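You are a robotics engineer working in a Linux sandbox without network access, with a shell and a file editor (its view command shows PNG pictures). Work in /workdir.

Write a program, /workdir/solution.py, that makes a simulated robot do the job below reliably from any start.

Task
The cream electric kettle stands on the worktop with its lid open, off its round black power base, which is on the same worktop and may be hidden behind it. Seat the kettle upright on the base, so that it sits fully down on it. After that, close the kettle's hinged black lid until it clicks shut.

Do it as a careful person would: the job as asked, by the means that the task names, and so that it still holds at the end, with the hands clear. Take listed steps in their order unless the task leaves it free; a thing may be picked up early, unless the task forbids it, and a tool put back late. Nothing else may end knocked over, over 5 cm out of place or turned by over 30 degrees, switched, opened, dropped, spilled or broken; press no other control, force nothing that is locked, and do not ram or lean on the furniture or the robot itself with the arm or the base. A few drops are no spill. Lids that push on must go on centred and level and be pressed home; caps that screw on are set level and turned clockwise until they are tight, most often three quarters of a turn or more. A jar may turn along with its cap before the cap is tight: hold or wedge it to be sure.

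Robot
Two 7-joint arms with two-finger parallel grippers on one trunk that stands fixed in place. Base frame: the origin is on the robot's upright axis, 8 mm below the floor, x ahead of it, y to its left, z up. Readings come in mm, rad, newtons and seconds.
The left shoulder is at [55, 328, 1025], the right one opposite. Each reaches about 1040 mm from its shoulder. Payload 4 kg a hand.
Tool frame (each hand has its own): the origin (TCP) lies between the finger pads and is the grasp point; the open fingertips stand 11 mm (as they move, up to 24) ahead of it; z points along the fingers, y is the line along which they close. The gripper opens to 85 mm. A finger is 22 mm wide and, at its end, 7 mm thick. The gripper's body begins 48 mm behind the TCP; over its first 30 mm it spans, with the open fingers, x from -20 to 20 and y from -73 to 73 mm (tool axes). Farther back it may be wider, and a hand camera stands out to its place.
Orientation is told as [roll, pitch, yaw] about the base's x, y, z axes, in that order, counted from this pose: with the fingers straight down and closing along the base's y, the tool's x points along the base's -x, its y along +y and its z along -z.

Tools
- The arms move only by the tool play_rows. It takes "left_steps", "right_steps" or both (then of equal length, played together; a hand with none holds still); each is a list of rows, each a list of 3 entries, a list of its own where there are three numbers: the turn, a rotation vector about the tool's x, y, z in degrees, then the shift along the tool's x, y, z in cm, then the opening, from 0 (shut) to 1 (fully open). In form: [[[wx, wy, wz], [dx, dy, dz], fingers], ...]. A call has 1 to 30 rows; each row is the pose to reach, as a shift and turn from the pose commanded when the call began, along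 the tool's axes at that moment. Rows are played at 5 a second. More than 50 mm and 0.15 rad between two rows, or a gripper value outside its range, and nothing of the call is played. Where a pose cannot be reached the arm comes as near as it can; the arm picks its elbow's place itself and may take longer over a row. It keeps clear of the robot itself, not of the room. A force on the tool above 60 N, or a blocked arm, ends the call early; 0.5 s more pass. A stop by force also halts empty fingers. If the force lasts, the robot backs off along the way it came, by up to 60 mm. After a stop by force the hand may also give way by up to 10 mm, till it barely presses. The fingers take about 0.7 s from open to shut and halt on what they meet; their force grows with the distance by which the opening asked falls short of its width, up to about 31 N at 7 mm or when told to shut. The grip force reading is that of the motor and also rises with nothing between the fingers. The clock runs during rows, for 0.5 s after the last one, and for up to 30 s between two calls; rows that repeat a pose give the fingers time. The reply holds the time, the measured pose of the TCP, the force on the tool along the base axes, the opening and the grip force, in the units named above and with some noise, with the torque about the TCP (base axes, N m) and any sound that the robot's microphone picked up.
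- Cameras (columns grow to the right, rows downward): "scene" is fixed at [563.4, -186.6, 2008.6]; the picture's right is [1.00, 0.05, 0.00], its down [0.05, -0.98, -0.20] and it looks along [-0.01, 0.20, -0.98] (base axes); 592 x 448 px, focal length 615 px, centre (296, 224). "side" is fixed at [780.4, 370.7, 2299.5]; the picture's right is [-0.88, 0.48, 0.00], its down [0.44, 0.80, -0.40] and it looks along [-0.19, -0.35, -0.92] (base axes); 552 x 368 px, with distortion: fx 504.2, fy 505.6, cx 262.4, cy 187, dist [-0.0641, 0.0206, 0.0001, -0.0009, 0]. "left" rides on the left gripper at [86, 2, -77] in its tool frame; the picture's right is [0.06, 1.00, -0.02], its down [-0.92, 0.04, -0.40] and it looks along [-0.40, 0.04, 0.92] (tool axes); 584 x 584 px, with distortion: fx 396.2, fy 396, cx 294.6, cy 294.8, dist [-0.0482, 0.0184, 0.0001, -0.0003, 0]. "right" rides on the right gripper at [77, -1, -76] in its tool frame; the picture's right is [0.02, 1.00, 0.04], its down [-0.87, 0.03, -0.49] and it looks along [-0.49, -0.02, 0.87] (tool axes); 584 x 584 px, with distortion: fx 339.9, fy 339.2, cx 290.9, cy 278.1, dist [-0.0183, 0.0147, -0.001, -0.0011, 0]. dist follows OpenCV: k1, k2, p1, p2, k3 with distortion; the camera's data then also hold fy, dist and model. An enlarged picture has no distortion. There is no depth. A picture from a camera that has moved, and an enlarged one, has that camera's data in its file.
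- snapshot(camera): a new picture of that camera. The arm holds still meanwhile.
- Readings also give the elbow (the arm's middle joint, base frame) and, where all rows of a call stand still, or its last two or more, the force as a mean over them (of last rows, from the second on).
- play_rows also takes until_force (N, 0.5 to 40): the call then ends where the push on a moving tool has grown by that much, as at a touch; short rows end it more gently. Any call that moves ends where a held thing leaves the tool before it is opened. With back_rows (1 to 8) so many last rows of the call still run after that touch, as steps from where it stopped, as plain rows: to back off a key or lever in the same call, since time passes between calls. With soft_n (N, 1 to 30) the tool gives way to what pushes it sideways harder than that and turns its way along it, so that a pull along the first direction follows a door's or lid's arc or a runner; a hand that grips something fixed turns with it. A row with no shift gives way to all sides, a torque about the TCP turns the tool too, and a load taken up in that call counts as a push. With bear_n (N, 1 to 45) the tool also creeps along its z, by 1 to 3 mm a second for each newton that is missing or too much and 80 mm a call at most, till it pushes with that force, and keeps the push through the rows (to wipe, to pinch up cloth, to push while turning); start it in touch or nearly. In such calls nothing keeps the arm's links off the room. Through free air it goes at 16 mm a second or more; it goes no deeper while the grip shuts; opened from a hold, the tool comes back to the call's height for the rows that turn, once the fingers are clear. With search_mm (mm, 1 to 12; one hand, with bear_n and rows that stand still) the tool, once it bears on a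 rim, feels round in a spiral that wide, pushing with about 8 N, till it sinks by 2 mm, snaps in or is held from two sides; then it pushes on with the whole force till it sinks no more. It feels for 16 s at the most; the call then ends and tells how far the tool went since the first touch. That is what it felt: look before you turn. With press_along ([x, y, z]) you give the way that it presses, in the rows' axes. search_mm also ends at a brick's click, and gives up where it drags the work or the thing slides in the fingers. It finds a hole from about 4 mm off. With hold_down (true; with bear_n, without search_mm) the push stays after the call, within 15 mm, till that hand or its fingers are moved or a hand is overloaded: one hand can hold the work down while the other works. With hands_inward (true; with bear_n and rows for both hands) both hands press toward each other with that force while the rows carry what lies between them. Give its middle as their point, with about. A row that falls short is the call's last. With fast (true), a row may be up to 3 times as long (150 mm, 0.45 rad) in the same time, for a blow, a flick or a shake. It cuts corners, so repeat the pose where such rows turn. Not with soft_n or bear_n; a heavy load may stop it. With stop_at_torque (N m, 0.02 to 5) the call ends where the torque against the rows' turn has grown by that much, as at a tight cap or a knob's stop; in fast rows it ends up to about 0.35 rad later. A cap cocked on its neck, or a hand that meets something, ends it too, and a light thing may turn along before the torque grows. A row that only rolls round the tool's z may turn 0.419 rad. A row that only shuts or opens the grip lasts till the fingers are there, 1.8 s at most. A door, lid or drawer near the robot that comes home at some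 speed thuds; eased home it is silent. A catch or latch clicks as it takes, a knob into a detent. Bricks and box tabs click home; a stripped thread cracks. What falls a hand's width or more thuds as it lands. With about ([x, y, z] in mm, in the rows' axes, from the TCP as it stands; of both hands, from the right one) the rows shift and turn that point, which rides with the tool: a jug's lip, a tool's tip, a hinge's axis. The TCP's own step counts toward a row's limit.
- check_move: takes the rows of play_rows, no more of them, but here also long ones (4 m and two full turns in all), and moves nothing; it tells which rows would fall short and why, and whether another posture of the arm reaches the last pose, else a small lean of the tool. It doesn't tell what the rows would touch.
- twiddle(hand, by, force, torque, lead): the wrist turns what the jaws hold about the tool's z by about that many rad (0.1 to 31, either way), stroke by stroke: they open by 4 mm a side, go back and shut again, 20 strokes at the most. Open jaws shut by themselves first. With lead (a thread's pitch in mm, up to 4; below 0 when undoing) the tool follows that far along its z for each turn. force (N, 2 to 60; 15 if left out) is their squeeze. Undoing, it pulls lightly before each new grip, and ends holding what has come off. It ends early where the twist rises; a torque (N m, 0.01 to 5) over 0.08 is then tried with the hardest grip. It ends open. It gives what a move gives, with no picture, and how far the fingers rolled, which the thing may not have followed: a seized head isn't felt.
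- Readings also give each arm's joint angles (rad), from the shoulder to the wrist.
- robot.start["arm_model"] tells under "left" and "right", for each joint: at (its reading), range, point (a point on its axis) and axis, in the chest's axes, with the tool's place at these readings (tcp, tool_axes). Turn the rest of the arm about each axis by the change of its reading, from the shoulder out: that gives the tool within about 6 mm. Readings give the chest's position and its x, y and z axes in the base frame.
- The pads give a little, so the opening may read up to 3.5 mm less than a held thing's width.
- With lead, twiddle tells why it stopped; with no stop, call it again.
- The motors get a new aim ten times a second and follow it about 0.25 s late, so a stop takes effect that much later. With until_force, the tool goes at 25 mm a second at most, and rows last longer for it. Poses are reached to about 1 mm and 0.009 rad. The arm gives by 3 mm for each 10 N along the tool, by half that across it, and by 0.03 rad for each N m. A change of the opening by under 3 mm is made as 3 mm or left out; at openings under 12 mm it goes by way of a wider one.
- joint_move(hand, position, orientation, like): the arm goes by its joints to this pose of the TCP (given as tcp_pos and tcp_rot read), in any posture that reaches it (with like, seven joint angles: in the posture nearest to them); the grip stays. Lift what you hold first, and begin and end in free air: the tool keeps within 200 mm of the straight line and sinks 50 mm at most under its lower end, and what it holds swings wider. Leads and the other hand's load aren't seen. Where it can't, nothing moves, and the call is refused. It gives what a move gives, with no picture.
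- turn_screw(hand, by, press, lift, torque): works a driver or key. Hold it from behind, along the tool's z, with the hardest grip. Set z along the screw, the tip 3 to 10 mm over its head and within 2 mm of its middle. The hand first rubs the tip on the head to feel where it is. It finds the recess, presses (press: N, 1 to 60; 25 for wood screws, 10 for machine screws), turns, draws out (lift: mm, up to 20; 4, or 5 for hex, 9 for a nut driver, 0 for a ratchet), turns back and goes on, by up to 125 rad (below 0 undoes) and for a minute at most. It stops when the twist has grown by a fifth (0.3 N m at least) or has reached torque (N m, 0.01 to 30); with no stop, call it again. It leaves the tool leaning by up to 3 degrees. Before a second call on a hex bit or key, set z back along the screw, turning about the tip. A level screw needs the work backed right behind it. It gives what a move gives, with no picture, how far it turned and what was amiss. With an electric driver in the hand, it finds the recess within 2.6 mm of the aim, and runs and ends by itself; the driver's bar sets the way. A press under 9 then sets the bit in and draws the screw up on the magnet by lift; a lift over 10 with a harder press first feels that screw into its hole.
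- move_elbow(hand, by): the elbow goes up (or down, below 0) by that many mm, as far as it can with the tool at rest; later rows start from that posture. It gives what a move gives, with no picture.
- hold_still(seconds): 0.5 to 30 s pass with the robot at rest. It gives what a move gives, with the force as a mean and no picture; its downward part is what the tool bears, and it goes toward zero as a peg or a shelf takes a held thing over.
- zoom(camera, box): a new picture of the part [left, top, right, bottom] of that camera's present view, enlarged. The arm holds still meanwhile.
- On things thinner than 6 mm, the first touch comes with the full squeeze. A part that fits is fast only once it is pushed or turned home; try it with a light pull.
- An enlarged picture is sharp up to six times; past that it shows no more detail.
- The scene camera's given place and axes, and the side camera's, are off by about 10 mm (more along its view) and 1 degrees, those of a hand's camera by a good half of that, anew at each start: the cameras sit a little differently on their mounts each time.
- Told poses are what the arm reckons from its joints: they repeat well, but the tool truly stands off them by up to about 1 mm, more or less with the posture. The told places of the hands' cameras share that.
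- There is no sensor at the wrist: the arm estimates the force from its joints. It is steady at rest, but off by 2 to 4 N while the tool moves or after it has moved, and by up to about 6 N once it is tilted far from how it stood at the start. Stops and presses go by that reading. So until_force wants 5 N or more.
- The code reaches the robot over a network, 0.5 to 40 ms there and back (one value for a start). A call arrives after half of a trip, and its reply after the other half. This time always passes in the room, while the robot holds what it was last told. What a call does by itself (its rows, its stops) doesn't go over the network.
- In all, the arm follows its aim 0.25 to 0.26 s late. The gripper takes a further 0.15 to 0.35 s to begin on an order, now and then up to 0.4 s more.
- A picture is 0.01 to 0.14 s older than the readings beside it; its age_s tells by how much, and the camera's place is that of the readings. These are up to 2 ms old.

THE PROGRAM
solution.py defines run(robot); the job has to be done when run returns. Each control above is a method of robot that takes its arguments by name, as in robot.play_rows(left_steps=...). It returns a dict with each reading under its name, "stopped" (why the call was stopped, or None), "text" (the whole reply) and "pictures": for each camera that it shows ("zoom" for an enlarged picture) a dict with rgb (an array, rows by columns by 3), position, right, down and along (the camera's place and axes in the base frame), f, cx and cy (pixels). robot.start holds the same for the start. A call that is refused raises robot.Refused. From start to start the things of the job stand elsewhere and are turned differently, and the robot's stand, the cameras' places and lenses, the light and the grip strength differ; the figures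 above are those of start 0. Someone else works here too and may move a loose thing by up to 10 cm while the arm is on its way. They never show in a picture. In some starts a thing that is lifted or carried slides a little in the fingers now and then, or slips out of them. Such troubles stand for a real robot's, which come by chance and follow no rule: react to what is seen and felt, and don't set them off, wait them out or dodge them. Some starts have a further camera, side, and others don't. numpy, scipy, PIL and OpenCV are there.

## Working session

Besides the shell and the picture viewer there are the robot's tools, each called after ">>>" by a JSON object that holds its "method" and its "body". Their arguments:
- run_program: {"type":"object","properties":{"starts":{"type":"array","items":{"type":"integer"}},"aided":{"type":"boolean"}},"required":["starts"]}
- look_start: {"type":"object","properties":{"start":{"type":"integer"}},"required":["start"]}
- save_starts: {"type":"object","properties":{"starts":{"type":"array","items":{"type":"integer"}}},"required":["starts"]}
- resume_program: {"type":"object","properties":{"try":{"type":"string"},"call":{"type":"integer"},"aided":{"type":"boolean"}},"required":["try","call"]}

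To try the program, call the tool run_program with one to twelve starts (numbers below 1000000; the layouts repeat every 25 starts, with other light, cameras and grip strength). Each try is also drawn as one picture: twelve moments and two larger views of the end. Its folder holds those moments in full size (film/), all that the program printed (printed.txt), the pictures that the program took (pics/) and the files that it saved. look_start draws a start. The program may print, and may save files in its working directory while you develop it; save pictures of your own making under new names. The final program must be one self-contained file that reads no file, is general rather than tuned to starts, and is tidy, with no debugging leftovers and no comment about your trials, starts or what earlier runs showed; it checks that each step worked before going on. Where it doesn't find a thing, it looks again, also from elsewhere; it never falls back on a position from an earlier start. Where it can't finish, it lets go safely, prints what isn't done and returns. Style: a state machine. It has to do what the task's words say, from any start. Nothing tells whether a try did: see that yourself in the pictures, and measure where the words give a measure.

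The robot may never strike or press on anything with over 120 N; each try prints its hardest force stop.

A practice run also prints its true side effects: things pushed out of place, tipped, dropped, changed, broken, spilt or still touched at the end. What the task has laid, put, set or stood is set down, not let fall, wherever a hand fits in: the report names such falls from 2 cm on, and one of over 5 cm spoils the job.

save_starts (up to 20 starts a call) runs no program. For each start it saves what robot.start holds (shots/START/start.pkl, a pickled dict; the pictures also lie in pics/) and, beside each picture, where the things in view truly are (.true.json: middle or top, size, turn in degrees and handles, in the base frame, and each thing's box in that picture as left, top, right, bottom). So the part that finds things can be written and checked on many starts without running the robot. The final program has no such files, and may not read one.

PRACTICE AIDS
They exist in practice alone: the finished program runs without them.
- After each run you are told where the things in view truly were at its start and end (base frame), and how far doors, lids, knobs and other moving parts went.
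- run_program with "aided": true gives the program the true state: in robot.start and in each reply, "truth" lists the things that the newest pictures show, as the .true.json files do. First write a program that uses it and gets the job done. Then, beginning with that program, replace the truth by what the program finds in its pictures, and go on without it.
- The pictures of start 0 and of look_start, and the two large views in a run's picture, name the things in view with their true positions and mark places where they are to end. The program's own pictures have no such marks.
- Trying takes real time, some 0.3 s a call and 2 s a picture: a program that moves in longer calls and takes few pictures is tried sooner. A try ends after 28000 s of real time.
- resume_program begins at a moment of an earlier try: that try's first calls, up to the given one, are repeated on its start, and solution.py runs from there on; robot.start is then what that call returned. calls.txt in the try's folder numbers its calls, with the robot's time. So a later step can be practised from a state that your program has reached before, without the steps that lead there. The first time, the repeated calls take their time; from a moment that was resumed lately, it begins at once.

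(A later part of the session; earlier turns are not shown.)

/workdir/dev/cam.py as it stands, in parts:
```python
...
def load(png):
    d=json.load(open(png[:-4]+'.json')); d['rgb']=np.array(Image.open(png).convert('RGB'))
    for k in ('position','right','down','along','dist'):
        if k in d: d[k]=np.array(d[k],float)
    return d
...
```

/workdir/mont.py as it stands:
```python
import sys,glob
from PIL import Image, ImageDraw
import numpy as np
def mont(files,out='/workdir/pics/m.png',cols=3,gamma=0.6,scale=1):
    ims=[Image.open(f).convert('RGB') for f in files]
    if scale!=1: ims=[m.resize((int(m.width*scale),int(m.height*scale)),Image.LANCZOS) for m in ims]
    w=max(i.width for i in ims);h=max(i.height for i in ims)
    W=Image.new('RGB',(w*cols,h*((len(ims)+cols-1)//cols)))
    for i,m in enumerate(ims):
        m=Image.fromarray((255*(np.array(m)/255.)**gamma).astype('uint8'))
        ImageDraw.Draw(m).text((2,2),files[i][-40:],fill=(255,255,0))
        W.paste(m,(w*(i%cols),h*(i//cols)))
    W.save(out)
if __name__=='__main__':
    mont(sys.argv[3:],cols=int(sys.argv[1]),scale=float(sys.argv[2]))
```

```bash
cd /workdir && cat > pr.sh <<'E'
cat $1/printed.txt | sed 's/ cmd [^]]*\] rerr[^]]*\]//; s/ T \[[^]]*\]//; s/stop None//' | cut -c1-290
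E
D=$(ls -d runs/* | tail -1); sh pr.sh $D | head -64;  python3 mont.py 4 0.8 $(ls $D/pics/*right.png | grep -v 000_ | sed -n '2,3p;6,7p;10,11p;14,15p') $(ls $D/pics/*left.png | tail -4)
```

```text
[-0.38922447  0.33161871  0.03532058  1.88252901  1.74508291 -1.53134284
 -0.92422629] 0.010383941131443227
jm t 10.3 p [520.3, 200.0, 1180.2] F [-0.6, 2.3, -4.0] w 85.2 0.0  q [-0.415, 0.332, 0.0, 1.88, 1.751, -1.518, -0.929] el [183.0, 389.9, 1422.8] {}
[-0.54103259  0.277127    0.06080202  1.6970705   1.93948914 -1.58328454
 -1.13527275] 0.011399647837314647
jm t 21.1 p [520.2, -290.3, 1199.6] F [-0.9, 3.6, -1.7] w 85.2 0.1  q [-0.553, 0.278, 0.047, 1.7, 1.939, -1.581, -1.127] el [156.1, -395.0, 1428.9] {}
   TRUE {'centre': [618.0, -2.0, 1004.0], 'yaw': 176.0, 'tilt': 0, 'foot_top_z': [906.0, 1102.0]} 82.0 [871.0, -14.0, 923.0]
   TRUE {'centre': [618.0, -2.0, 1004.0], 'yaw': 176.0, 'tilt': 0, 'foot_top_z': [906.0, 1102.0]} 82.0 [871.0, -14.0, 923.0]
===== side
 t 22.5 p [520.3, 199.9, 1180.3] F [-1.5, 1.5, -5.0] w 47.3 0.0  q [-0.415, 0.332, 0.0, 1.88, 1.751, -1.518, -0.929] el [183.0, 389.9, 1422.8] {}
[-0.13692176  0.72136943  0.04191937  1.91173522  1.65527097 -1.54963541
 -0.50615381] 0.004123710705765737
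jm t 24.7 p [516.9, 93.4, 1038.6] F [-3.4, 3.1, -4.5] w 47.3 0.0  q [-0.148, 0.724, 0.026, 1.911, 1.662, -1.543, -0.506] el [335.0, 376.1, 1339.9] {}
every row is in reach
 t 28.8 p [526.8, 4.4, 1030.6] F [-3.0, 4.6, -5.4] w 47.3 0.0  q [0.021, 0.747, -0.03, 1.895, 1.496, -1.407, -0.499] el [345.8, 330.1, 1333.9] {}
 t 30.8 p [526.5, 4.5, 1030.8] F [-2.8, 3.7, -6.2] w 23.5 37.7  q [0.019, 0.747, -0.031, 1.895, 1.497, -1.407, -0.515] el [345.8, 330.1, 1333.9] {}
   TRUE {'centre': [618.0, -2.0, 1004.0], 'yaw': 176.0, 'tilt': 0, 'foot_top_z': [906.0, 1103.0]} 81.8 None
 t 33.8 p [526.9, 4.6, 1075.4] F [-2.4, 1.8, -15.1] w 24.0 37.9  q [0.014, 0.653, -0.038, 1.876, 1.511, -1.396, -0.609] el [315.0, 331.9, 1359.0] {}
   TRUE {'centre': [617.0, 11.0, 1029.0], 'yaw': -178.0, 'tilt': 2, 'foot_top_z': [927.0, 1130.0]} 2.9 None
   TRUE {'centre': [617.0, 10.0, 1029.0], 'yaw': -178.0, 'tilt': 2, 'foot_top_z': [927.0, 1130.0]} 2.9 None
 t 35.0 p [556.6, 2.5, 1075.5] F [-3.2, 2.8, -14.4] w 24.0 37.9  q [0.016, 0.695, -0.04, 1.777, 1.517, -1.388, -0.668] el [328.9, 331.1, 1348.1] {}
 t 36.1 p [527.4, 4.4, 1075.3] F [-3.0, 2.4, -14.9] w 24.0 37.7  q [0.009, 0.653, -0.047, 1.871, 1.52, -1.389, -0.623] el [315.0, 333.0, 1359.0] {}
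   TRUE {'centre': [617.0, 11.0, 1027.0], 'yaw': -179.0, 'tilt': 3, 'foot_top_z': [925.0, 1129.0]} 2.9 None
 t 38.9 p [522.3, 2.9, 1046.4] F [-11.1, 5.8, 17.2] w 22.8 37.5  q [0.021, 0.717, -0.035, 1.899, 1.497, -1.412, -0.492] el [336.9, 330.1, 1342.0] {}
 t 41.6 p [522.1, 3.0, 1046.2] F [-3.2, 3.8, -4.4] w 46.8 0.0  q [0.017, 0.717, -0.038, 1.901, 1.497, -1.41, -0.489] el [336.0, 331.1, 1342.1] {}
 t 44.1 p [517.2, 93.5, 1039.4] F [-2.6, 1.8, -6.7] w 46.8 0.0  q [-0.152, 0.717, 0.019, 1.911, 1.663, -1.532, -0.511] el [333.0, 377.1, 1342.1] {}
   TRUE {'centre': [619.0, 7.0, 1004.0], 'yaw': -179.0, 'tilt': 0, 'foot_top_z': [906.0, 1102.0]} 2.9 None
===== hook
 t 45.3 p [517.2, 93.5, 1038.5] F [-2.8, 2.5, -6.9] w 50.9 0.2  q [-0.152, 0.719, 0.019, 1.911, 1.663, -1.532, -0.51] el [332.9, 378.0, 1340.9] {}
[-0.20229378  0.68679605 -0.06175677  1.89342292 -1.58176826  1.51766296
  1.00958463] 0.005303393017978099
jm t 56.2 p [546.8, 94.4, 1084.2] F [-2.1, 2.3, -4.6] w 50.9 0.0  q [-0.211, 0.688, -0.073, 1.897, -1.581, 1.51, 1.012] el [320.0, 391.0, 1350.1] {}
every row is in reach
 t 60.3 p [564.3, 5.3, 1084.9] F [-2.2, 3.7, -5.3] w 50.9 0.1  q [-0.051, 0.709, -0.141, 1.852, -1.731, 1.358, 1.011] el [332.1, 349.0, 1345.0] {}
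 t 62.5 p [564.2, 5.4, 1085.0] F [-2.7, 3.4, -6.2] w 0.0 31.3  q [-0.051, 0.709, -0.141, 1.852, -1.731, 1.358, 1.011] el [332.1, 349.0, 1345.0] {}
   TRUE {'centre': [670.0, -4.0, 1004.0], 'yaw': 163.0, 'tilt': 0, 'foot_top_z': [906.0, 1102.0]} 2.9 None
 t 65.4 p [564.2, 6.1, 1130.0] F [-3.3, 1.0, -7.2] w 0.0 30.8  q [-0.056, 0.62, -0.147, 1.822, -1.716, 1.34, 0.892] el [303.0, 348.9, 1367.9] {}
   TRUE {'centre': [670.0, -4.0, 1004.0], 'yaw': 163.0, 'tilt': 0, 'foot_top_z': [906.0, 1102.0]} 2.9 None
   TRUE {'centre': [670.0, -4.0, 1004.0], 'yaw': 163.0, 'tilt': 0, 'foot_top_z': [906.0, 1102.0]} 2.9 None
 t 66.6 p [594.8, 6.4, 1129.8] F [-3.3, 1.8, -3.4] w 0.0 30.8  q [-0.052, 0.67, -0.141, 1.712, -1.695, 1.335, 0.831] el [320.1, 349.1, 1355.0] {}
 t 67.7 p [564.3, 6.5, 1130.0] F [-1.3, 2.8, -5.2] w 0.0 30.6  q [-0.059, 0.62, -0.15, 1.824, -1.716, 1.339, 0.894] el [303.1, 349.9, 1368.0] {}
   TRUE {'centre': [670.0, -4.0, 1004.0], 'yaw': 163.0, 'tilt': 0, 'foot_top_z': [906.0, 1102.0]} 2.9 None
 t 70.5 p [564.4, 6.2, 1084.9] F [-2.1, 2.2, -5.3] w 0.0 30.6  q [-0.059, 0.709, -0.15, 1.85, -1.728, 1.353, 1.011] el [332.1, 351.1, 1344.9] {}
 t 72.6 p [564.4, 6.2, 1085.0] F [-2.9, 2.2, -5.6] w 51.6 0.1  q [-0.059, 0.709, -0.15, 1.85, -1.728, 1.353, 1.011] el [332.1, 351.1, 1344.9] {}
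 t 75.0 p [547.2, 94.7, 1085.0] F [-2.0, 2.2, -4.3] w 51.6 0.0  q [-0.225, 0.688, -0.094, 1.895, -1.574, 1.497, 1.009] el [318.0, 394.9, 1351.1] {}
   TRUE {'centre': [671.0, -4.0, 1004.0], 'yaw': 163.0, 'tilt': 0, 'foot_top_z': [906.0, 1102.0]} 2.9 None
===== hook60
 t 75.7 p [547.4, 94.6, 1084.6] F [-2.3, 2.3, -5.1] w 51.6 0.1  q [-0.225, 0.688, -0.094, 1.895, -1.574, 1.497, 1.009] el [318.8, 395.0, 1349.7] {}
[-0.18876097  0.69411157 -0.05719192  1.87401387 -1.69408433  1.44861231
  1.00725121] 0.006009916557625284
jm t 77.1 p [590.0, 100.4, 1084.8] F [-2.7, 2.9, -6.7] w 51.6 0.0  q [-0.199, 0.695, -0.072, 1.876, -1.693, 1.44, 1.009] el [323.0, 388.0, 1347.8] {}
every row is in reach
 t 81.2 p [617.5, 14.7, 1084.8] F [-1.5, 3.0, -4.7] w 51.6 0.0  q [-0.044, 0.731, -0.133, 1.792, -1.831, 1.29, 1.0] el [340.1, 348.0, 1338.0] {}
 t 83.1 p [617.5, 14.8, 1085.0] F [-1.6, 2.8, -4.7] w 25.7 37.2  q [-0.044, 0.731, -0.133, 1.794, -1.831, 1.292, 1.0] el [340.1, 348.2, 1338.8] {}
   TRUE {'centre': [670.0, -4.0, 1004.0], 'yaw': 163.0, 'tilt': 0, 'foot_top_z': [906.0, 1102.0]} 2.9 None
 t 86.1 p [618.2, 15.0, 1129.3] F [-1.0, 2.0, -15.0] w 25.7 38.4  q [-0.047, 0.646, -0.136, 1.765, -1.81, 1.26, 0.887] el [312.1, 346.8, 1360.9] {}
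   TRUE {'centre': [671.0, -4.0, 1048.0], 'yaw': 163.0, 'tilt': 0, 'foot_top_z': [950.0, 1147.0]} 2.9 None
   TRUE {'centre': [671.0, -4.0, 1048.0], 'yaw': 163.0, 'tilt': 0, 'foot_top_z': [950.0, 1147.0]} 2.9 None
 t 87.1 p [646.6, 5.9, 1128.9] F [-3.1, 4.9, -13.3] w 25.7 37.4  q [-0.026, 0.695, -0.134, 1.66, -1.799, 1.234, 0.834] el [327.9, 342.2, 1348.9] {}
 t 88.0 p [617.9, 14.6, 1130.0] F [-0.2, 1.6, -14.2] w 25.7 38.0  q [-0.049, 0.648, -0.14, 1.763, -1.806, 1.262, 0.888] el [312.0, 347.9, 1360.9] {}
   TRUE {'centre': [671.0, -4.0, 1049.0], 'yaw': 163.0, 'tilt': 0, 'foot_top_z': [951.0, 1147.0]} 2.9 None
 t 90.8 p [618.1, 14.5, 1085.2] F [-1.8, 2.7, -8.7] w 25.7 38.4  q [-0.049, 0.735, -0.141, 1.791, -1.831, 1.288, 1.007] el [340.9, 348.9, 1337.9] {}
 t 92.7 p [617.9, 14.7, 1085.3] F [-1.7, 2.9, -6.2] w 51.1 0.1  q [-0.049, 0.733, -0.14, 1.791, -1.829, 1.286, 1.002] el [339.9, 349.0, 1338.0] {}
 t 95.0 p [590.2, 100.5, 1084.7] F [-0.8, 2.9, -4.5] w 51.1 0.1  q [-0.211, 0.696, -0.089, 1.876, -1.688, 1.431, 1.014] el [322.0, 392.1, 1348.1] {}
```

View /workdir/pics/m.png

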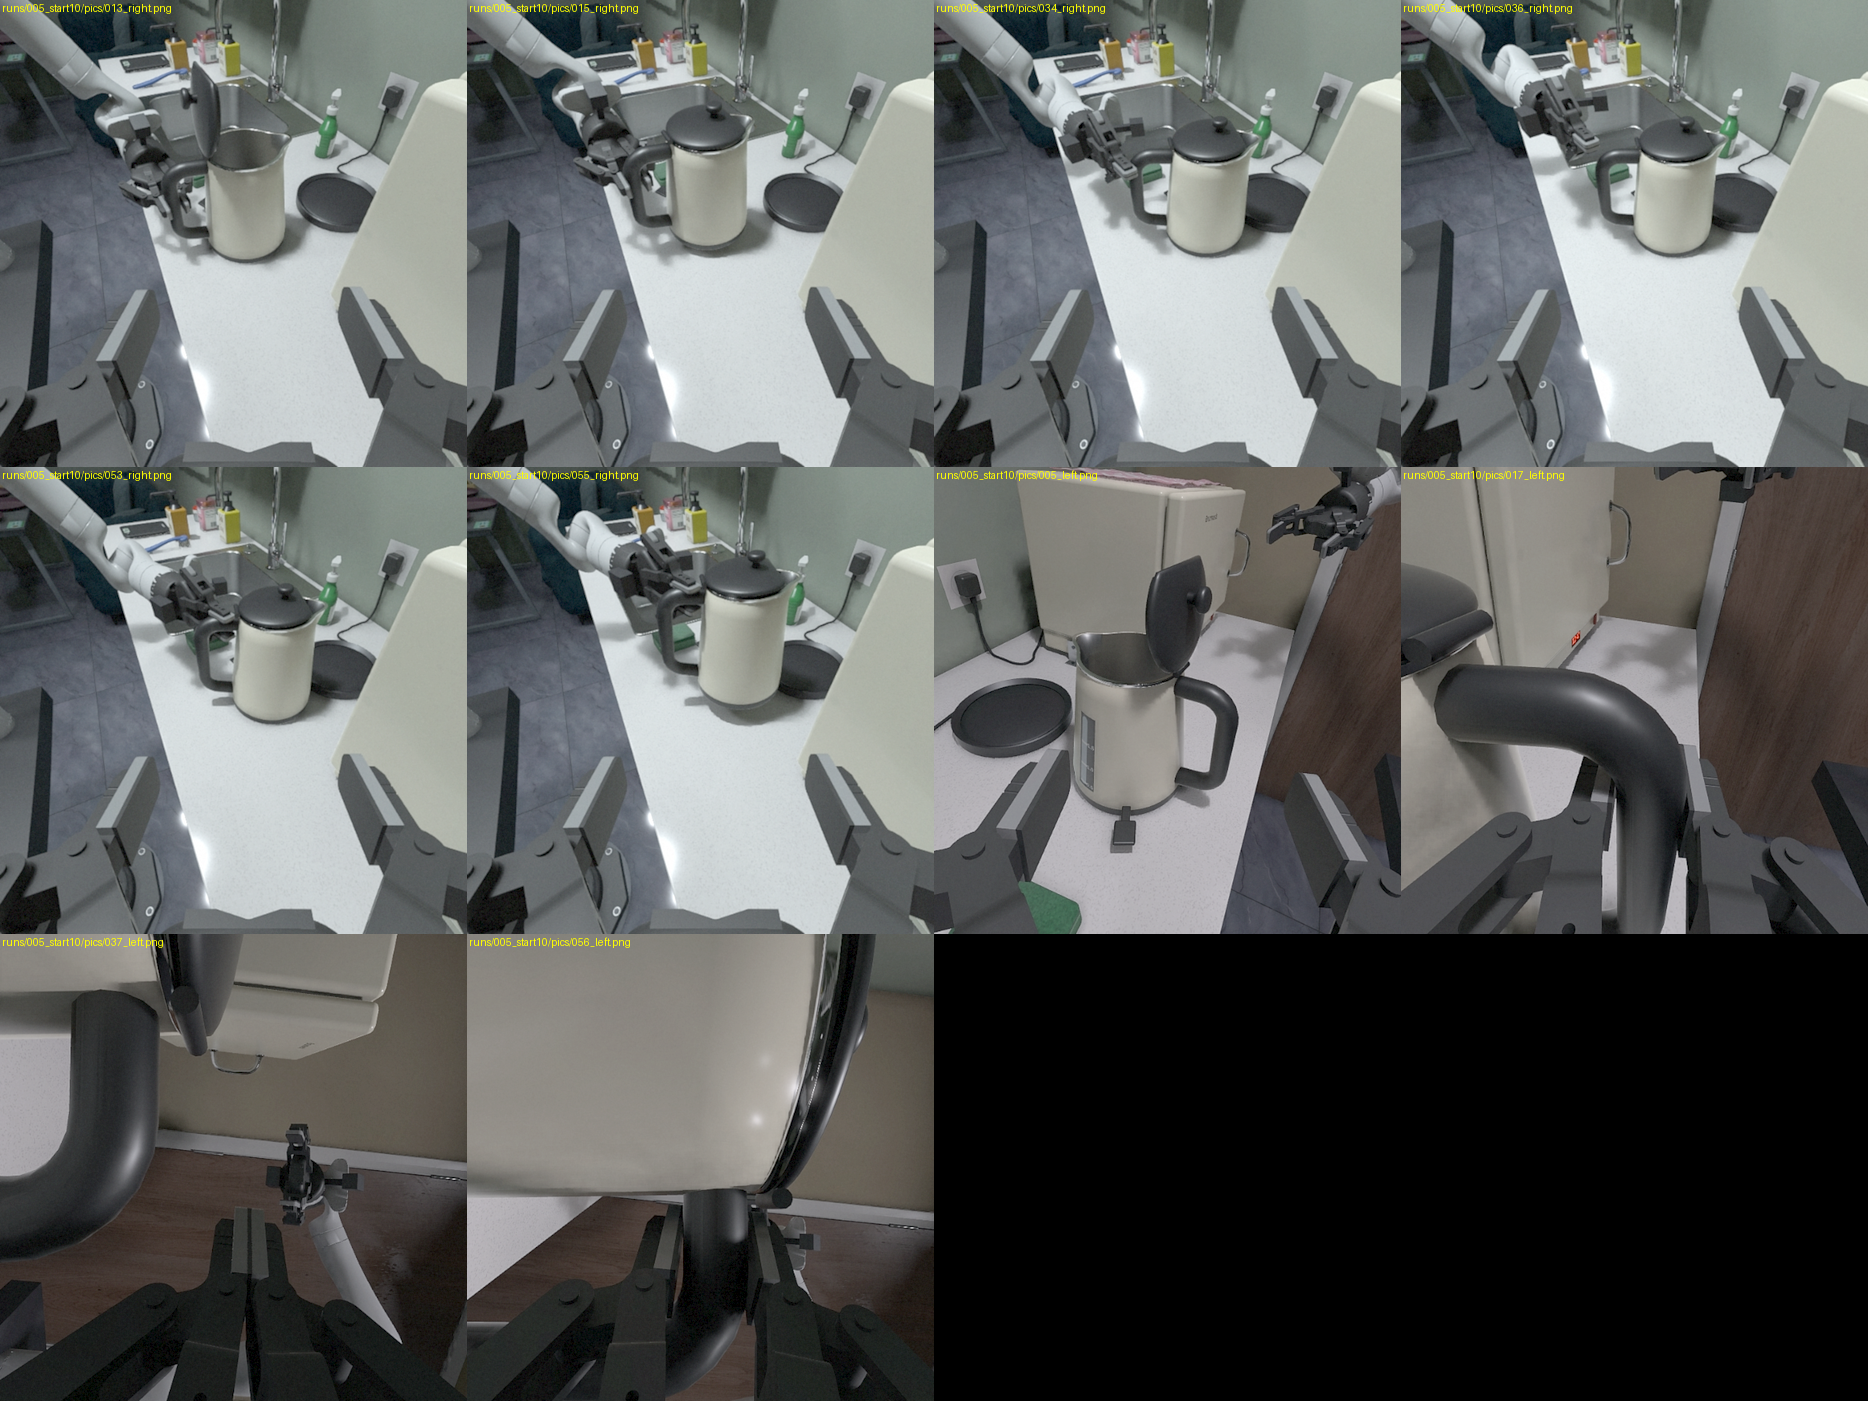

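```bash
mkdir -p /workdir/src && cd /workdir && cat > src/a_head.py <<'E'
"""Seat the electric kettle on its power base, then click its lid shut.

The kettle and the base are found by fitting their outlines to the pictures of
all cameras.  The kettle is carried by the top bar of its handle with one finger
through the loop, which holds it level.  Lengths are in mm, angles in degrees
(joint angles in rad), places in the robot's base frame.
"""
import itertools

import cv2
import numpy as np
from scipy.spatial.transform import Rotation

UP = np.array([0.0, 0.0, 1.0])


class Setback(Exception):
    """A step did not work out."""


# ---------------------------------------------------------------- geometry

def unit(v):
    return v / np.maximum(np.linalg.norm(v, axis=-1, keepdims=True), 1e-9)


def wrap(angle):
    return (angle + 180.0) % 360.0 - 180.0


def frame(place=(0, 0, 0), yaw=0.0, pitch=0.0, roll=0.0):
    """A 4 x 4 pose."""
    pose = np.eye(4)
    pose[:3, :3] = Rotation.from_euler("ZYX", [yaw, pitch, roll], degrees=True).as_matrix()
    pose[:3, 3] = place
    return pose


def angles(pose):
    """Yaw, pitch and roll of a pose."""
    return Rotation.from_matrix(pose[:3, :3]).as_euler("ZYX", degrees=True)


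def apply(pose, points):
    return np.asarray(points, float) @ pose[:3, :3].T + pose[:3, 3]


def shifted(pose, by):
    return frame(by) @ pose


def between(a, b, share):
    turn = angles(a) + share * wrap(angles(b) - angles(a))
    return frame(a[:3, 3] + share * (b[:3, 3] - a[:3, 3]), *turn)


def apart(a, b):
    """Distance and angle between two poses."""
    turn = Rotation.from_matrix(a[:3, :3].T @ b[:3, :3]).magnitude()
    return np.linalg.norm(a[:3, 3] - b[:3, 3]), np.degrees(turn)


def steps(a, b, length, angle):
    """How many steps of at most that length and angle lead from a to b."""
    distance, turn = apart(a, b)
    return max(1, int(np.ceil(max(distance / length, turn / angle))))


def lean(pose):
    return np.degrees(np.arccos(np.clip(pose[2, 2], -1.0, 1.0)))


E
cat > src/c_arm.py <<'E'
# -------------------------------------------------------------------- arms

# Hand poses have x along the fingers, y across the jaws and z toward the camera.
TOOL_AXES = np.array([[0.0, 0.0, 1.0], [0.0, -1.0, 0.0], [1.0, 0.0, 0.0]])
TOOL_AT_ZERO = np.diag([-1.0, 1.0, -1.0])
FULL_OPENING = 85.0
HAND_BALLS = np.array([
    (-70, 0, 0, 26), (-105, 0, 0, 42), (-155, 0, 0, 48), (-205, 0, 0, 48), (-255, 0, 0, 50),
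    (-309, 0, 0, 58), (-120, 0, -50, 26), (-165, 22, 58, 30), (-165, -22, 58, 30),
    (-85, 0, 86, 28)], float)


class Arm:
    """One arm: its kinematics, its bulk and its moves."""

    def __init__(self, robot, side):
        self.robot, self.side = robot, side
        self.sign = 1.0 if side == "left" else -1.0
        model = robot.start["arm_model"][side]
        chest = frame(robot.start["chest position"])
        chest[:3, :3] = np.transpose(robot.start["chest axes"])
        self.at = np.array(model["at"])
        self.range = np.array(model["range"])
        self.points = apply(chest, model["point"])
        self.axes = unit(np.array(model["axis"]) @ chest[:3, :3].T)
        self.hand = frame(apply(chest, model["tcp"]))
        self.hand[:3, :3] = chest[:3, :3] @ np.transpose(model["tool_axes"]) @ TOOL_AXES
        self.shoulder, elbow, wrist = self.points[[1, 3, 5]]
        self.upper = np.linalg.norm(elbow - self.shoulder)
        self.fore = np.linalg.norm(wrist - elbow)
        self.hand_length = np.linalg.norm(self.hand[:3, 3] - wrist)
        self.reply = robot.start
        self.opening = min(self.width, FULL_OPENING)
        self.aim = self.pose

    @property
    def pose(self):
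        pose = frame(self.reply[self.side + "_tcp_pos"])
        turn = Rotation.from_euler("xyz", self.reply[self.side + "_tcp_rot"]).as_matrix()
        pose[:3, :3] = turn @ TOOL_AT_ZERO @ TOOL_AXES
        return pose

    @property
    def joints(self):
        return np.array(self.reply[self.side + "_joint angles"])

    @property
    def width(self):
        return self.reply[self.side + "_grip_width"]

    @property
    def force(self):
        return np.array(self.reply[self.side + "_wrist_force"])

    def forward(self, joints):
        """The hand's pose, and the joints' places and axes, at these angles."""
        chain, places, axes = np.eye(4), [], []
        turns = Rotation.from_rotvec(self.axes * (joints - self.at)[:, None]).as_matrix()
        for point, axis, turn in zip(self.points, self.axes, turns):
            places.append(apply(chain, point))
            axes.append(chain[:3, :3] @ axis)
            link = np.eye(4)
            link[:3, :3], link[:3, 3] = turn, point - turn @ point
            chain = chain @ link
        return chain @ self.hand, np.array(places), np.array(axes)

    def spare_reach(self, pose):
        wrist = apply(pose, (-self.hand_length, 0, 0))
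        return self.upper + self.fore - np.linalg.norm(wrist - self.shoulder)

    def posture(self, pose):
        """Joint angles for a hand pose, elbow on top and wrist bent upward; or None."""
        wrist = apply(pose, (-self.hand_length, 0, 0)) - self.shoulder
        for _ in range(3):
            span = min(np.linalg.norm(wrist), self.upper + self.fore - 1.0)
            cosine = (span ** 2 - self.upper ** 2 - self.fore ** 2) / (2 * self.upper * self.fore)
            bend = np.arccos(np.clip(cosine, -1.0, 1.0))
            rise = np.arctan2(self.fore * np.sin(bend), self.upper + self.fore * np.cos(bend))
            joints = np.array([np.arctan2(wrist[1], wrist[0]) * np.sign(self.axes[0, 2]),
                               np.arctan2(np.hypot(*wrist[:2]), wrist[2]) - rise,
                               0.0, bend, 0.0, 0.0, 0.0])
            straight, _, axes = self.forward(joints)
            basis = np.column_stack([np.cross(axes[5], axes[4]), axes[5], axes[4]])
            m = basis.T @ pose[:3, :3] @ straight[:3, :3].T @ basis
            joints[4:] = (np.arctan2(-m[1, 2], -m[0, 2]), -np.arccos(np.clip(m[2, 2], -1.0, 1.0)),
                          np.arctan2(-m[2, 1], m[2, 0]) * np.sign(axes[6] @ axes[4]))
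            miss = pose[:3, 3] - self.forward(joints)[0][:3, 3]
            wrist = wrist + miss
        inside = np.all(joints > self.range[:, 0] + 0.1) and np.all(joints < self.range[:, 1] - 0.1)
        return joints if inside and np.linalg.norm(miss) < 3.0 else None

    def balls(self, joints=None):
        """Balls (x, y, z, radius) that fill the fingers, the hand and the arm."""
        hand, places, _ = self.forward(self.joints if joints is None else joints)
        half = self.width / 2
        finger = np.array([(10, half + 4, 0, 14), (-8, half + 5, 0, 15),
                           (-30, half + 14, 0, 19), (-60, half / 2 + 33, 0, 25)])
        balls = np.vstack([finger, finger * (1, -1, 1, 1), HAND_BALLS])
        balls[:, :3] = apply(hand, balls[:, :3])
        links = np.vstack([np.linspace(places[1], places[3], 7), np.linspace(places[3], places[5], 6)])
        return np.vstack([balls, np.column_stack([links, np.full(len(links), 55.0)])])

    def rows(self, poses):
        """Rows of play_rows that lead through these hand poses."""
        rows = []
        for pose in poses:
            step = np.linalg.inv(self.aim) @ pose
            turn = TOOL_AXES @ Rotation.from_matrix(step[:3, :3]).as_rotvec(degrees=True)
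            shift = TOOL_AXES @ step[:3, 3] / 10.0
            rows.append([turn.tolist(), shift.tolist(), self.opening / FULL_OPENING])
        return rows

    def note(self, reply, aim):
        """Take in the reply to a move; tell whether the move ran to its end."""
        self.reply = reply
        done = not reply["stopped"] and "out of reach" not in reply["text"]
        self.aim = aim if done else self.pose
        return done

    def follow(self, poses, **options):
        for first in range(0, len(poses), 30):
            part = poses[first:first + 30]
            reply = self.robot.play_rows(**{self.side + "_steps": self.rows(part)}, **options)
            if not self.note(reply, part[-1]):
                return False
        return True

    def glide(self, goal, pace=12.0, about=np.eye(4), **options):
        """Move with a soft start and end, so that the frame `about` of the hand goes straight."""
        a, b = self.aim @ about, goal @ about
        count = steps(a, b, pace, pace / 3) + 1
        shares = (1 - np.cos(np.pi * np.arange(1, count + 1) / count)) / 2
        back = np.linalg.inv(about)
        return self.follow([between(a, b, share) @ back for share in shares], **options)

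    def grip(self, opening):
        self.opening = opening
        self.follow([self.aim] * 3)

    def hop(self, pose, joints):
        """A short move by the joints, into the given posture."""
        turn = Rotation.from_matrix(pose[:3, :3] @ TOOL_AXES @ TOOL_AT_ZERO).as_euler("xyz")
        reply = self.robot.joint_move(hand=self.side, position=pose[:3, 3].tolist(),
                                      orientation=turn.tolist(), like=joints.tolist())
        if not self.note(reply, pose):
            raise Setback("the %s arm was stopped on its way" % self.side)


E
cat src/a_head.py src/c_arm.py > /tmp/t.py; cat >> /tmp/t.py <<'E'
import pickle,time
np.set_printoptions(precision=2,suppress=True,linewidth=200)
class Rb: pass
for i in (0,4,6,10,11):
    r=Rb(); r.start=pickle.load(open(f'shots/{i}/start.pkl','rb'))
    for s in ('left','right'):
        A=Arm(r,s); H=frame((430,270*A.sign,1290),-42*A.sign,20,0); t=time.time(); q=A.posture(H); t=time.time()-t
        print(i,s,q,apart(A.forward(q)[0],H),apart(A.forward(A.joints)[0],A.pose),round(t,4))
        print(np.array([A.forward(A.joints+(q-A.joints)*u)[0][:3,3] for u in np.linspace(0,1,9)]).round().T)
E
python3 /tmp/t.py
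```

```text
0 left [-0.72 -0.26  0.    1.94  1.91 -1.43 -1.5 ] (np.float64(8.941270346809681e-06), np.float64(0.0049765697794189965)) (np.float64(0.8880396006509089), np.float64(0.1588494440348044)) 0.002
[[ 374.  411.  441.  474.  509.  540.  549.  516.  430.]
 [ 336.  469.  569.  612.  594.  528.  436.  344.  270.]
 [1129. 1166. 1252. 1355. 1436. 1469. 1444. 1374. 1290.]]
0 right [-0.72 -0.26  0.    1.94  1.91 -1.43 -1.5 ] (np.float64(1.2347011799518711e-05), np.float64(0.0035191549937154403)) (np.float64(0.4490046127948684), np.float64(0.11448394561708812)) 0.0006
[[ 374.  472.  533.  545.  531.  518.  509.  486.  430.]
 [-336. -375. -430. -461. -442. -388. -329. -290. -270.]
 [1129. 1181. 1283. 1399. 1485. 1508. 1465. 1379. 1290.]]
4 left [-0.72 -0.26  0.    1.94  1.91 -1.43 -1.5 ] (np.float64(9.348748585340045e-06), np.float64(0.007206613089444757)) (np.float64(0.19236764594716066), np.float64(0.10944548107900264)) 0.0007
[[ 374.  475.  538.  555.  544.  530.  517.  489.  430.]
 [ 335.  383.  442.  474.  457.  404.  343.  297.  270.]
 [1129. 1176. 1273. 1385. 1469. 1496. 1459. 1377. 1290.]]
4 right [-0.72 -0.26  0.    1.94  1.91 -1.42 -1.5 ] (np.float64(6.572421272894975e-06), np.float64(0.006354792786242477)) (np.float64(0.6968971964046841), np.float64(0.0856927471038867)) 0.0006
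[[ 374.  472.  532.  544.  531.  518.  509.  486.  430.]
 [-336. -374. -430. -460. -442. -387. -329. -290. -270.]
 [1129. 1181. 1283. 1399. 1485. 1509. 1466. 1379. 1290.]]
6 left [-0.72 -0.26  0.    1.94  1.91 -1.42 -1.5 ] (np.float64(1.3085527993689637e-05), np.float64(0.003634377164472852)) (np.float64(0.7961390005872436), np.float64(0.11357094451193654)) 0.0007
[[ 374.  404.  431.  461.  497.  532.  544.  514.  430.]
 [ 335.  470.  571.  616.  599.  534.  441.  346.  270.]
 [1130. 1168. 1256. 1360. 1443. 1476. 1450. 1377. 1290.]]
6 right [-0.72 -0.26  0.    1.94  1.91 -1.42 -1.5 ] (np.float64(7.95282907492826e-06), np.float64(0.004255733402286471)) (np.float64(0.5649784588912806), np.float64(0.06478086835315218)) 0.0005
[[ 499.  536.  557.  576.  594.  602.  586.  531.  430.]
 [-335. -492. -623. -700. -705. -639. -520. -384. -270.]
 [1129. 1137. 1186. 1265. 1350. 1413. 1425. 1378. 1290.]]
10 left [-0.72 -0.26  0.    1.94  1.91 -1.42 -1.5 ] (np.float64(5.238556342803678e-06), np.float64(0.005760393960701601)) (np.float64(0.4967259915171178), np.float64(0.113050354499849)) 0.0006
[[ 374.  414.  447.  481.  516.  545.  551.  516.  430.]
 [ 335.  467.  567.  609.  590.  524.  434.  343.  270.]
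 [1130. 1165. 1250. 1351. 1432. 1465. 1441. 1372. 1290.]]
10 right [-0.72 -0.26  0.    1.94  1.91 -1.42 -1.5 ] (np.float64(1.2526771891780365e-05), np.float64(0.005787900964720973)) (np.float64(0.4670387983850221), np.float64(0.13822736051030252)) 0.0006
[[ 374.  404.  431.  461.  497.  532.  544.  514.  430.]
 [-335. -470. -571. -616. -599. -534. -441. -346. -270.]
 [1130. 1168. 1256. 1360. 1443. 1476. 1450. 1377. 1290.]]
11 left [-0.72 -0.26  0.    1.94  1.91 -1.42 -1.5 ] (np.float64(9.34488806777638e-06), np.float64(0.00340260787886041)) (np.float64(0.4567601924824213), np.float64(0.02482114254553569)) 0.0006
[[ 373.  477.  544.  568.  565.  551.  531.  495.  430.]
 [ 335.  400.  468.  503.  490.  437.  369.  310.  270.]
 [1130. 1167. 1252. 1355. 1439. 1473. 1447. 1375. 1290.]]
11 right [-0.72 -0.26  0.    1.94  1.91 -1.42 -1.5 ] (np.float64(1.584229536613418e-05), np.float64(0.009859478292634607)) (np.float64(0.28580543629919986), np.float64(0.13420544758113637)) 0.0005
[[ 373.  415.  451.  485.  520.  548.  553.  517.  430.]
 [-335. -467. -565. -607. -588. -522. -432. -342. -270.]
 [1129. 1163. 1247. 1348. 1429. 1462. 1438. 1371. 1290.]]
```

```bash
cd /workdir && cat > src/b_shape.py <<'E'
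# ------------------------------------------------------------------ shapes

# Kettle frame: origin in the middle of its foot, x toward the handle.
HANDLE_LINE = np.array([(60, 0, 177), (100, 0, 180), (113, 0, 174), (121, 0, 160), (123, 0, 130), (125, 0, 100),
                        (126, 0, 70), (122, 0, 58), (112, 0, 48), (76, 0, 39)], float)
TOP_BAR = np.array([88.0, 0.0, 179.0])
HINGE = np.array([61.0, 0.0, 199.0])
LID_OPEN, LID_RESTING = 82.0, 3.0
KNOB_TOP = np.array([-75.0, 0.0, 29.0])
SEAT_HEIGHT, RIM_HEIGHT = 17.0, 25.0


def lid_frame(angle):
    return frame(HINGE, pitch=angle)


def kettle_balls(pose, lid_angle):
    """Balls (x, y, z, radius) that fill the kettle."""
    body = [(0, 0, z, r) for z, r in ((40, 82), (80, 76), (120, 72), (160, 72))]
    handle = np.column_stack([HANDLE_LINE, np.full(len(HANDLE_LINE), 18.0)])
    lid = np.array([(x, y, 6, 22) for x in (-28, -61, -94) for y in (-40, 0, 40)] + [(-75, 0, 22, 14)], float)
    lid[:, :3] = apply(lid_frame(lid_angle), lid[:, :3])
    balls = np.vstack([body, handle, lid])
    balls[:, :3] = apply(pose, balls[:, :3])
    return balls


E
cat > dev/sight_truth.py <<'E'
import pickle
class Sight:
    def __init__(s, robot, arms):
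        s.robot=robot; s.arms=arms; s.n=0; s.take(robot.start)
    def take(s,rep):
        T={x['name']:x for x in rep['truth']}
        if 'kettle' in T:
            k=T['kettle'];yaw=k['yaw']
            a=np.radians(yaw);ex=np.array([np.cos(a),np.sin(a),0])
            s.kettle=frame(np.array([k['centre'][0],k['centre'][1],k['foot_top_z'][0]])-31.5*ex,yaw); s.k=k
        if 'kettle lid' in T: s.lid=T['kettle lid']['now']
        for x in rep['truth']:
            if x['name']=='kettle base' and 'top' in x: s.base=np.array(x['top'])-17*UP
    def shoot(s,cams,tag):
        out=[]
        for c in cams:
            r=s.robot.snapshot(camera=c); s.take(r)
            P=r['pictures'][c]
            pts=np.array([s.kettle[:3,3]+(x,y,z) for x in (-120,120) for y in (-120,120) for z in (0,280)]+[s.base+(x,y,0) for x in (-90,90) for y in (-90,90)])
            d=pts-P['position']; z=np.maximum(d@P['along'],50); u=P['cx']+P['f']*(d@P['right'])/z;v=P['cy']+P['f']*(d@P['down'])/z
            h,w=P['rgb'].shape[:2]
            box=[int(max(0,u.min())),int(max(0,v.min())),int(min(w,u.max())),int(min(h,v.max()))]
            Z=s.robot.zoom(camera=c,box=box)['pictures']['zoom'] if c in ('scene','side') else None
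            out.append(dict(cam=c,pic=P,zoom=Z,truth=r['truth'],rep={k:v for k,v in r.items() if k not in('pictures','truth')}))
        pickle.dump(out,open('look%02d_%s.pkl'%(s.n,tag),'wb')); s.n+=1
        print('  TRUE',tag,s.k['centre'],s.k['yaw'],s.k['tilt'],s.k['foot_top_z'],'axis',s.kettle[:3,3].round(1),'base',s.base,'lid',s.lid)
    def look(s,expected=None,tag='look'):
        s.shoot([c for c in s.robot.start['pictures']],tag)


E
cat > src/e_plan.py <<'E'
# ---------------------------------------------------------------- planning

def post(arm):
    """Where a hand waits, clear of the worktop, with its camera on the work."""
    return frame((430, 270 * arm.sign, 1290), -42 * arm.sign, 20)


def hook(offset):
    """The hand on the handle's top bar, in the kettle's frame, jaws closing vertically.

    At offset 0 the fingers would point along the bar; the camera is on the outer side.
    """
    bar = TOP_BAR + (0.3 * max(0.0, abs(offset) - 90), 0, 0)
    return frame(bar, 180 + offset, 0, -90 * np.sign(offset)) @ frame((-5, 0, 0))


def backed(pose, by):
    return pose @ frame((-by, 0, 0))


class Planner:
    """Chooses grips and ways that the arms can reach without meeting anything."""

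    def __init__(self, arms, sight):
        self.arms, self.sight = arms, sight
        kettle, base = sight.kettle[:3, 3], sight.base
        # Only the lane in which kettle and base stand counts as free: an appliance stands to
        # its right, the wall behind it, and low things lie about.
        self.solids = [((420, -np.inf, -np.inf), (np.inf, np.inf, base[2] + 40)),
                       ((590, -np.inf, -np.inf), (np.inf, min(kettle[1] - 185, base[1] - 150), base[2] + 360)),
                       ((max(base[0] + 100, kettle[0] + 350), -np.inf, -np.inf), (np.inf,) * 3)]

    def room(self, arm, joints, with_kettle=True):
        """The least gap between an arm in this posture and everything else."""
        balls = arm.balls(joints)
        gaps = [np.linalg.norm(balls[:, :3] - np.clip(balls[:, :3], low, high), axis=1) - balls[:, 3]
                for low, high in self.solids]
        others = [other.balls() for other in self.arms if other is not arm]
        if with_kettle:
            others.append(kettle_balls(self.sight.kettle, self.sight.lid))
        others = np.vstack(others)
        spans = np.linalg.norm(balls[:, None, :3] - others[:, :3], axis=2) - others[:, 3]
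        return min(np.min(gaps), np.min(spans.min(axis=1) - balls[:, 3]))

    def ease(self, arm, poses, with_kettle=False):
        """How easily an arm holds all these poses; not above 0 where it cannot."""
        least = min(arm.spare_reach(pose) for pose in poses) - 10.0
        for pose in poses:
            joints = arm.posture(pose) if least > 0 else None
            if joints is None:
                return 0.0
            play = np.minimum(joints - arm.range[:, 0], arm.range[:, 1] - joints)[[0, 1, 4, 5, 6]].min()
            least = min(least, 200 * (play - 0.1), 2 * self.room(arm, joints, with_kettle))
        return least

    def leg(self, arm, a, b, gap):
        """Hops from a to b that keep that gap, or None."""
        count = steps(a, b, 150, 35)
        hops, before = [], arm.posture(a)
        before = arm.joints if before is None or a is arm.aim else before
        for share in np.arange(1, count + 1) / count:
            pose = between(a, b, share)
            joints = arm.posture(pose)
            if joints is None or any(self.room(arm, q) < gap for q in np.linspace(before, joints, 8)[1:]):
                return None
            hops.append((pose, joints))
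            before = joints
        return hops

    def route(self, arm, goal):
        """Hops that take an empty hand to the goal, or None."""
        joints = arm.posture(goal)
        if joints is None:
            return None
        gap = min(25.0, self.room(arm, arm.joints) - 3, self.room(arm, joints) - 3)

        def near(pose):
            return [[], [backed(pose, 100)], [shifted(pose, 120 * UP)], [shifted(backed(pose, 100), 220 * UP)]]

        ways = [[arm.aim] + out + middle + into + [goal]
                for out, middle, into in itertools.product(near(arm.aim), ([], [post(arm)]), near(goal))]
        ways.sort(key=lambda way: sum(apart(a, b)[0] + 30 for a, b in zip(way, way[1:])))
        for way in ways:
            hops = []
            for a, b in zip(way, way[1:]):
                leg = self.leg(arm, a, b, gap)
                if leg is None:
                    break
                hops += leg
            else:
                return hops
        return None

    def moves(self, start, goals, lift):
        """(ease, arm, grip, goal) for each way to move the kettle from start to one of the goals."""
        found = []
        for arm, offset in itertools.product(self.arms, (70, -70, 85, -85, 95, -95, 105, -105)):
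            grip = hook(offset)
            pick = self.ease(arm, [start @ grip, backed(start @ grip, STANDOFF)])
            for goal in goals if pick > 0 else ():
                high = frame((0, 0, self.sight.base[2] + lift - goal[2, 3])) @ goal
                way = [between(shifted(start, lift * UP), high, share) @ grip for share in (1, 0.75, 0.5, 0.25, 0)]
                ease = min(pick, self.ease(arm, way + [backed(goal @ grip, STANDOFF)]))
                if ease > 0:
                    found.append((min(ease, 40.0) - 0.2 * abs(abs(offset) - 80), arm, grip, goal))
        return found

    def seatings(self, start):
        """Ways onto the base; neither handle nor switch may end pointing at the wall."""
        seat = self.sight.base + SEAT_HEIGHT * UP
        ways = self.moves(start, [frame(seat, yaw) for yaw in range(105, 226, 15)], CARRY_LIFT)
        return [(ease - 0.05 * abs(wrap(angles(goal)[0] - 180)) - 0.03 * apart(start, goal)[1], arm, grip, goal)
                for ease, arm, grip, goal in ways]

    def next_move(self):
        """Arm, grip and goal: onto the base if that is easy, else a turn that makes it so."""
        start = self.sight.kettle
        best = max(self.seatings(start), key=lambda way: way[0], default=None)
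        if best is None or best[0] < 15:
            place = np.append(start[:2, 3], self.sight.base[2])
            for yaw in range(75, 211, 15):
                turned = frame(place, yaw)
                turn = max(self.moves(start, [turned], TURN_LIFT), key=lambda way: way[0], default=None)
                after = [way[0] for way in self.seatings(turned)] if turn else []
                if after:
                    worth = min(turn[0], max(after)) + 0.1 * max(turn[0], max(after)) - 10
                    if best is None or worth > best[0]:
                        best = (worth,) + turn[1:]
        if best is None:
            raise Setback("the handle is out of reach")
        return best[1:]


STANDOFF = 100.0
CARRY_LIFT, TURN_LIFT = 39.0, 14.0
E
cat src/a_head.py src/b_shape.py src/c_arm.py src/e_plan.py > /tmp/t.py; cat >> /tmp/t.py <<'E'
import pickle,time,json
np.set_printoptions(precision=2,suppress=True,linewidth=200)
class Rb: pass
def setq(A,pose):
    A.reply=dict(A.reply); A.reply[A.side+'_joint angles']=A.posture(pose); A.aim=pose
for i in range(14):
    r=Rb(); r.start=pickle.load(open(f'shots/{i}/start.pkl','rb'))
    T={t['name']:t for t in json.load(open(f'shots/{i}/pics/000_side.true.json'))['things']}
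    S=Rb(); k=T['kettle'];a=np.radians(k['yaw']);S.kettle=frame(np.array(k['centre'][:2]+[k['foot_top_z'][0]])-31.5*np.array([np.cos(a),np.sin(a),0]),k['yaw']);S.base=np.array(T['kettle base']['top'])-17*UP;S.lid=82
    arms=[Arm(r,s) for s in ('left','right')]
    for A in arms: setq(A,post(A))
    P=Planner(arms,S)
    print(i,S.kettle[:3,3],k['yaw'],S.base)
    for _ in range(3):
        t=time.time(); A,g,goal=P.next_move(); t=time.time()-t
        rt=P.route(A,backed(S.kettle@g,STANDOFF))
        print('    ',A.side,round(wrap(angles(g)[0]-180)),goal[:3,3],round(angles(goal)[0]%360),round(t,1),rt and len(rt),A.posture(S.kettle@g),A.posture(goal@g),round(A.spare_reach(S.kettle@g)),round(A.spare_reach(goal@g)))
        S.kettle=goal
        if goal[2,3]>S.base[2]+5: break
E
python3 /tmp/t.py
```

```text
0 [625.07 -25.3  918.  ] 153.0 [841. -25. 918.]
     right 85 [841. -25. 935.] 120 0.1 3 [ 0.23  0.53  0.    2.23  0.82 -1.3   1.29] [ 0.5   0.75  0.    1.58 -0.09 -0.77  1.64] 404 218
1 [543.98 -96.53 918.  ] -10.0 [ 828. -154.  918.]
     left 95 [ 828. -154.  935.] 105 0.0 3 [ 0.21  0.97  0.    1.16  1.51 -1.47 -2.58] [ 0.84  1.11  0.    0.78 -1.45 -1.21 -0.34] 113 51
2 [617.89  -0.93 914.  ] 9.0 [943.  23. 913.]
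     left 85 [943.  23. 930.] 120 0.0 3 [ 0.    0.99  0.    1.11  1.53 -1.51 -2.6 ] [ 0.58  1.08  0.    0.87 -1.35 -1.06 -0.44] 104 64
3 [640.62 -63.25 900.  ] -5.0 [ 978. -108.  900.]
     left 105 [640.62 -63.25 900.  ] 105 0.5 3 [ 0.15  1.02  0.    1.11  1.4  -1.3  -2.56] [ 1.02  0.86  0.    1.49 -1.55 -1.55 -0.78] 103 189
     right 85 [ 978. -108.  917.] 105 0.1 4 [ 0.87  0.64  0.    2.06 -0.75 -1.23  1.87] [ 0.4   1.03  0.    1.03 -0.46 -0.54  1.98] 343 90
4 [611.43   9.15 903.  ] -165.0 [846. -22. 902.]
     left -85 [846. -22. 919.] 180 0.1 3 [ 0.13  0.6   0.    2.13  1.13 -1.39  1.21] [ 0.06  1.12  0.    0.82  1.52 -1.44  0.37] 374 65
5 [633.81   9.21 906.  ] 152.0 [870.  13. 905.]
     right 85 [870.  13. 922.] 120 0.1 3 [ 0.34  0.58  0.    2.19  0.69 -1.27  1.33] [ 0.53  0.85  0.    1.41 -0.15 -0.7   1.69] 390 176
6 [621.55  62.31 912.  ] -155.0 [869.  56. 912.]
     left -85 [869.  56. 929.] 195 0.1 3 [ 0.1   0.54  0.    2.24  0.98 -1.37  1.28] [ 0.    0.96  0.    1.14  1.39 -1.27  0.55] 397 108
7 [675.38 -58.75 918.  ] 175.0 [865. -79. 918.]
     left -70 [865. -79. 935.] 180 0.1 3 [ 0.17  0.69  0.    1.82  1.22 -1.32  0.98] [ 0.18  0.96  0.    1.11  1.29 -1.11  0.57] 282 114
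8 [609.56 -22.62 907.  ] 166.0 [850. -46. 907.]
     left -70 [850. -46. 924.] 180 0.1 4 [ 0.04  0.68  0.    1.9   1.45 -1.49  1.01] [ 0.13  0.93  0.    1.22  1.29 -1.17  0.64] 294 125
9 [646.98 -41.53 920.  ] -10.0 [911. -56. 919.]
     left 105 [646.98 -41.53 919.  ] 105 0.5 3 [ 0.11  1.07  0.    0.92  1.49 -1.39 -2.71] [ 0.98  0.8   0.    1.54 -1.53 -1.53 -0.78] 81 207
     right 85 [911. -56. 936.] 120 0.1 4 [ 0.89  0.62  0.    1.98 -0.8  -1.17  1.95] [ 0.39  0.84  0.    1.37  0.07 -0.65  1.51] 320 164
10 [649.42  -4.2  906.  ] 176.0 [871. -14. 906.]
     left -70 [871. -14. 923.] 180 0.1 3 [ 0.06  0.66  0.    1.95  1.28 -1.4   1.07] [ 0.08  0.97  0.    1.14  1.34 -1.21  0.58] 310 108
11 [601.55  18.27 913.  ] -151.0 [853. -27. 912.]
     left -95 [853. -27. 929.] 195 0.1 3 [ 0.2   0.56  0.    2.19  0.99 -1.35  1.24] [ 0.11  1.06  0.    0.91  1.46 -1.31  0.42] 392 79
12 [655.43  48.85 903.  ] 165.0 [914.  51. 902.]
     left -70 [914.  51. 919.] 180 0.1 4 [-0.12  0.76  0.    1.71  1.59 -1.59  0.9 ] [-0.03  1.08  0.    0.9   1.44 -1.28  0.43] 241 67
13 [619.5   83.45 919.  ] 1.0 [891.  67. 919.]
     left 95 [891.  67. 936.] 105 0.0 3 [-0.11  0.98  0.    1.13  1.57 -1.58 -2.61] [ 0.5   0.88  0.    1.28 -1.11 -1.   -0.73] 106 139
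```

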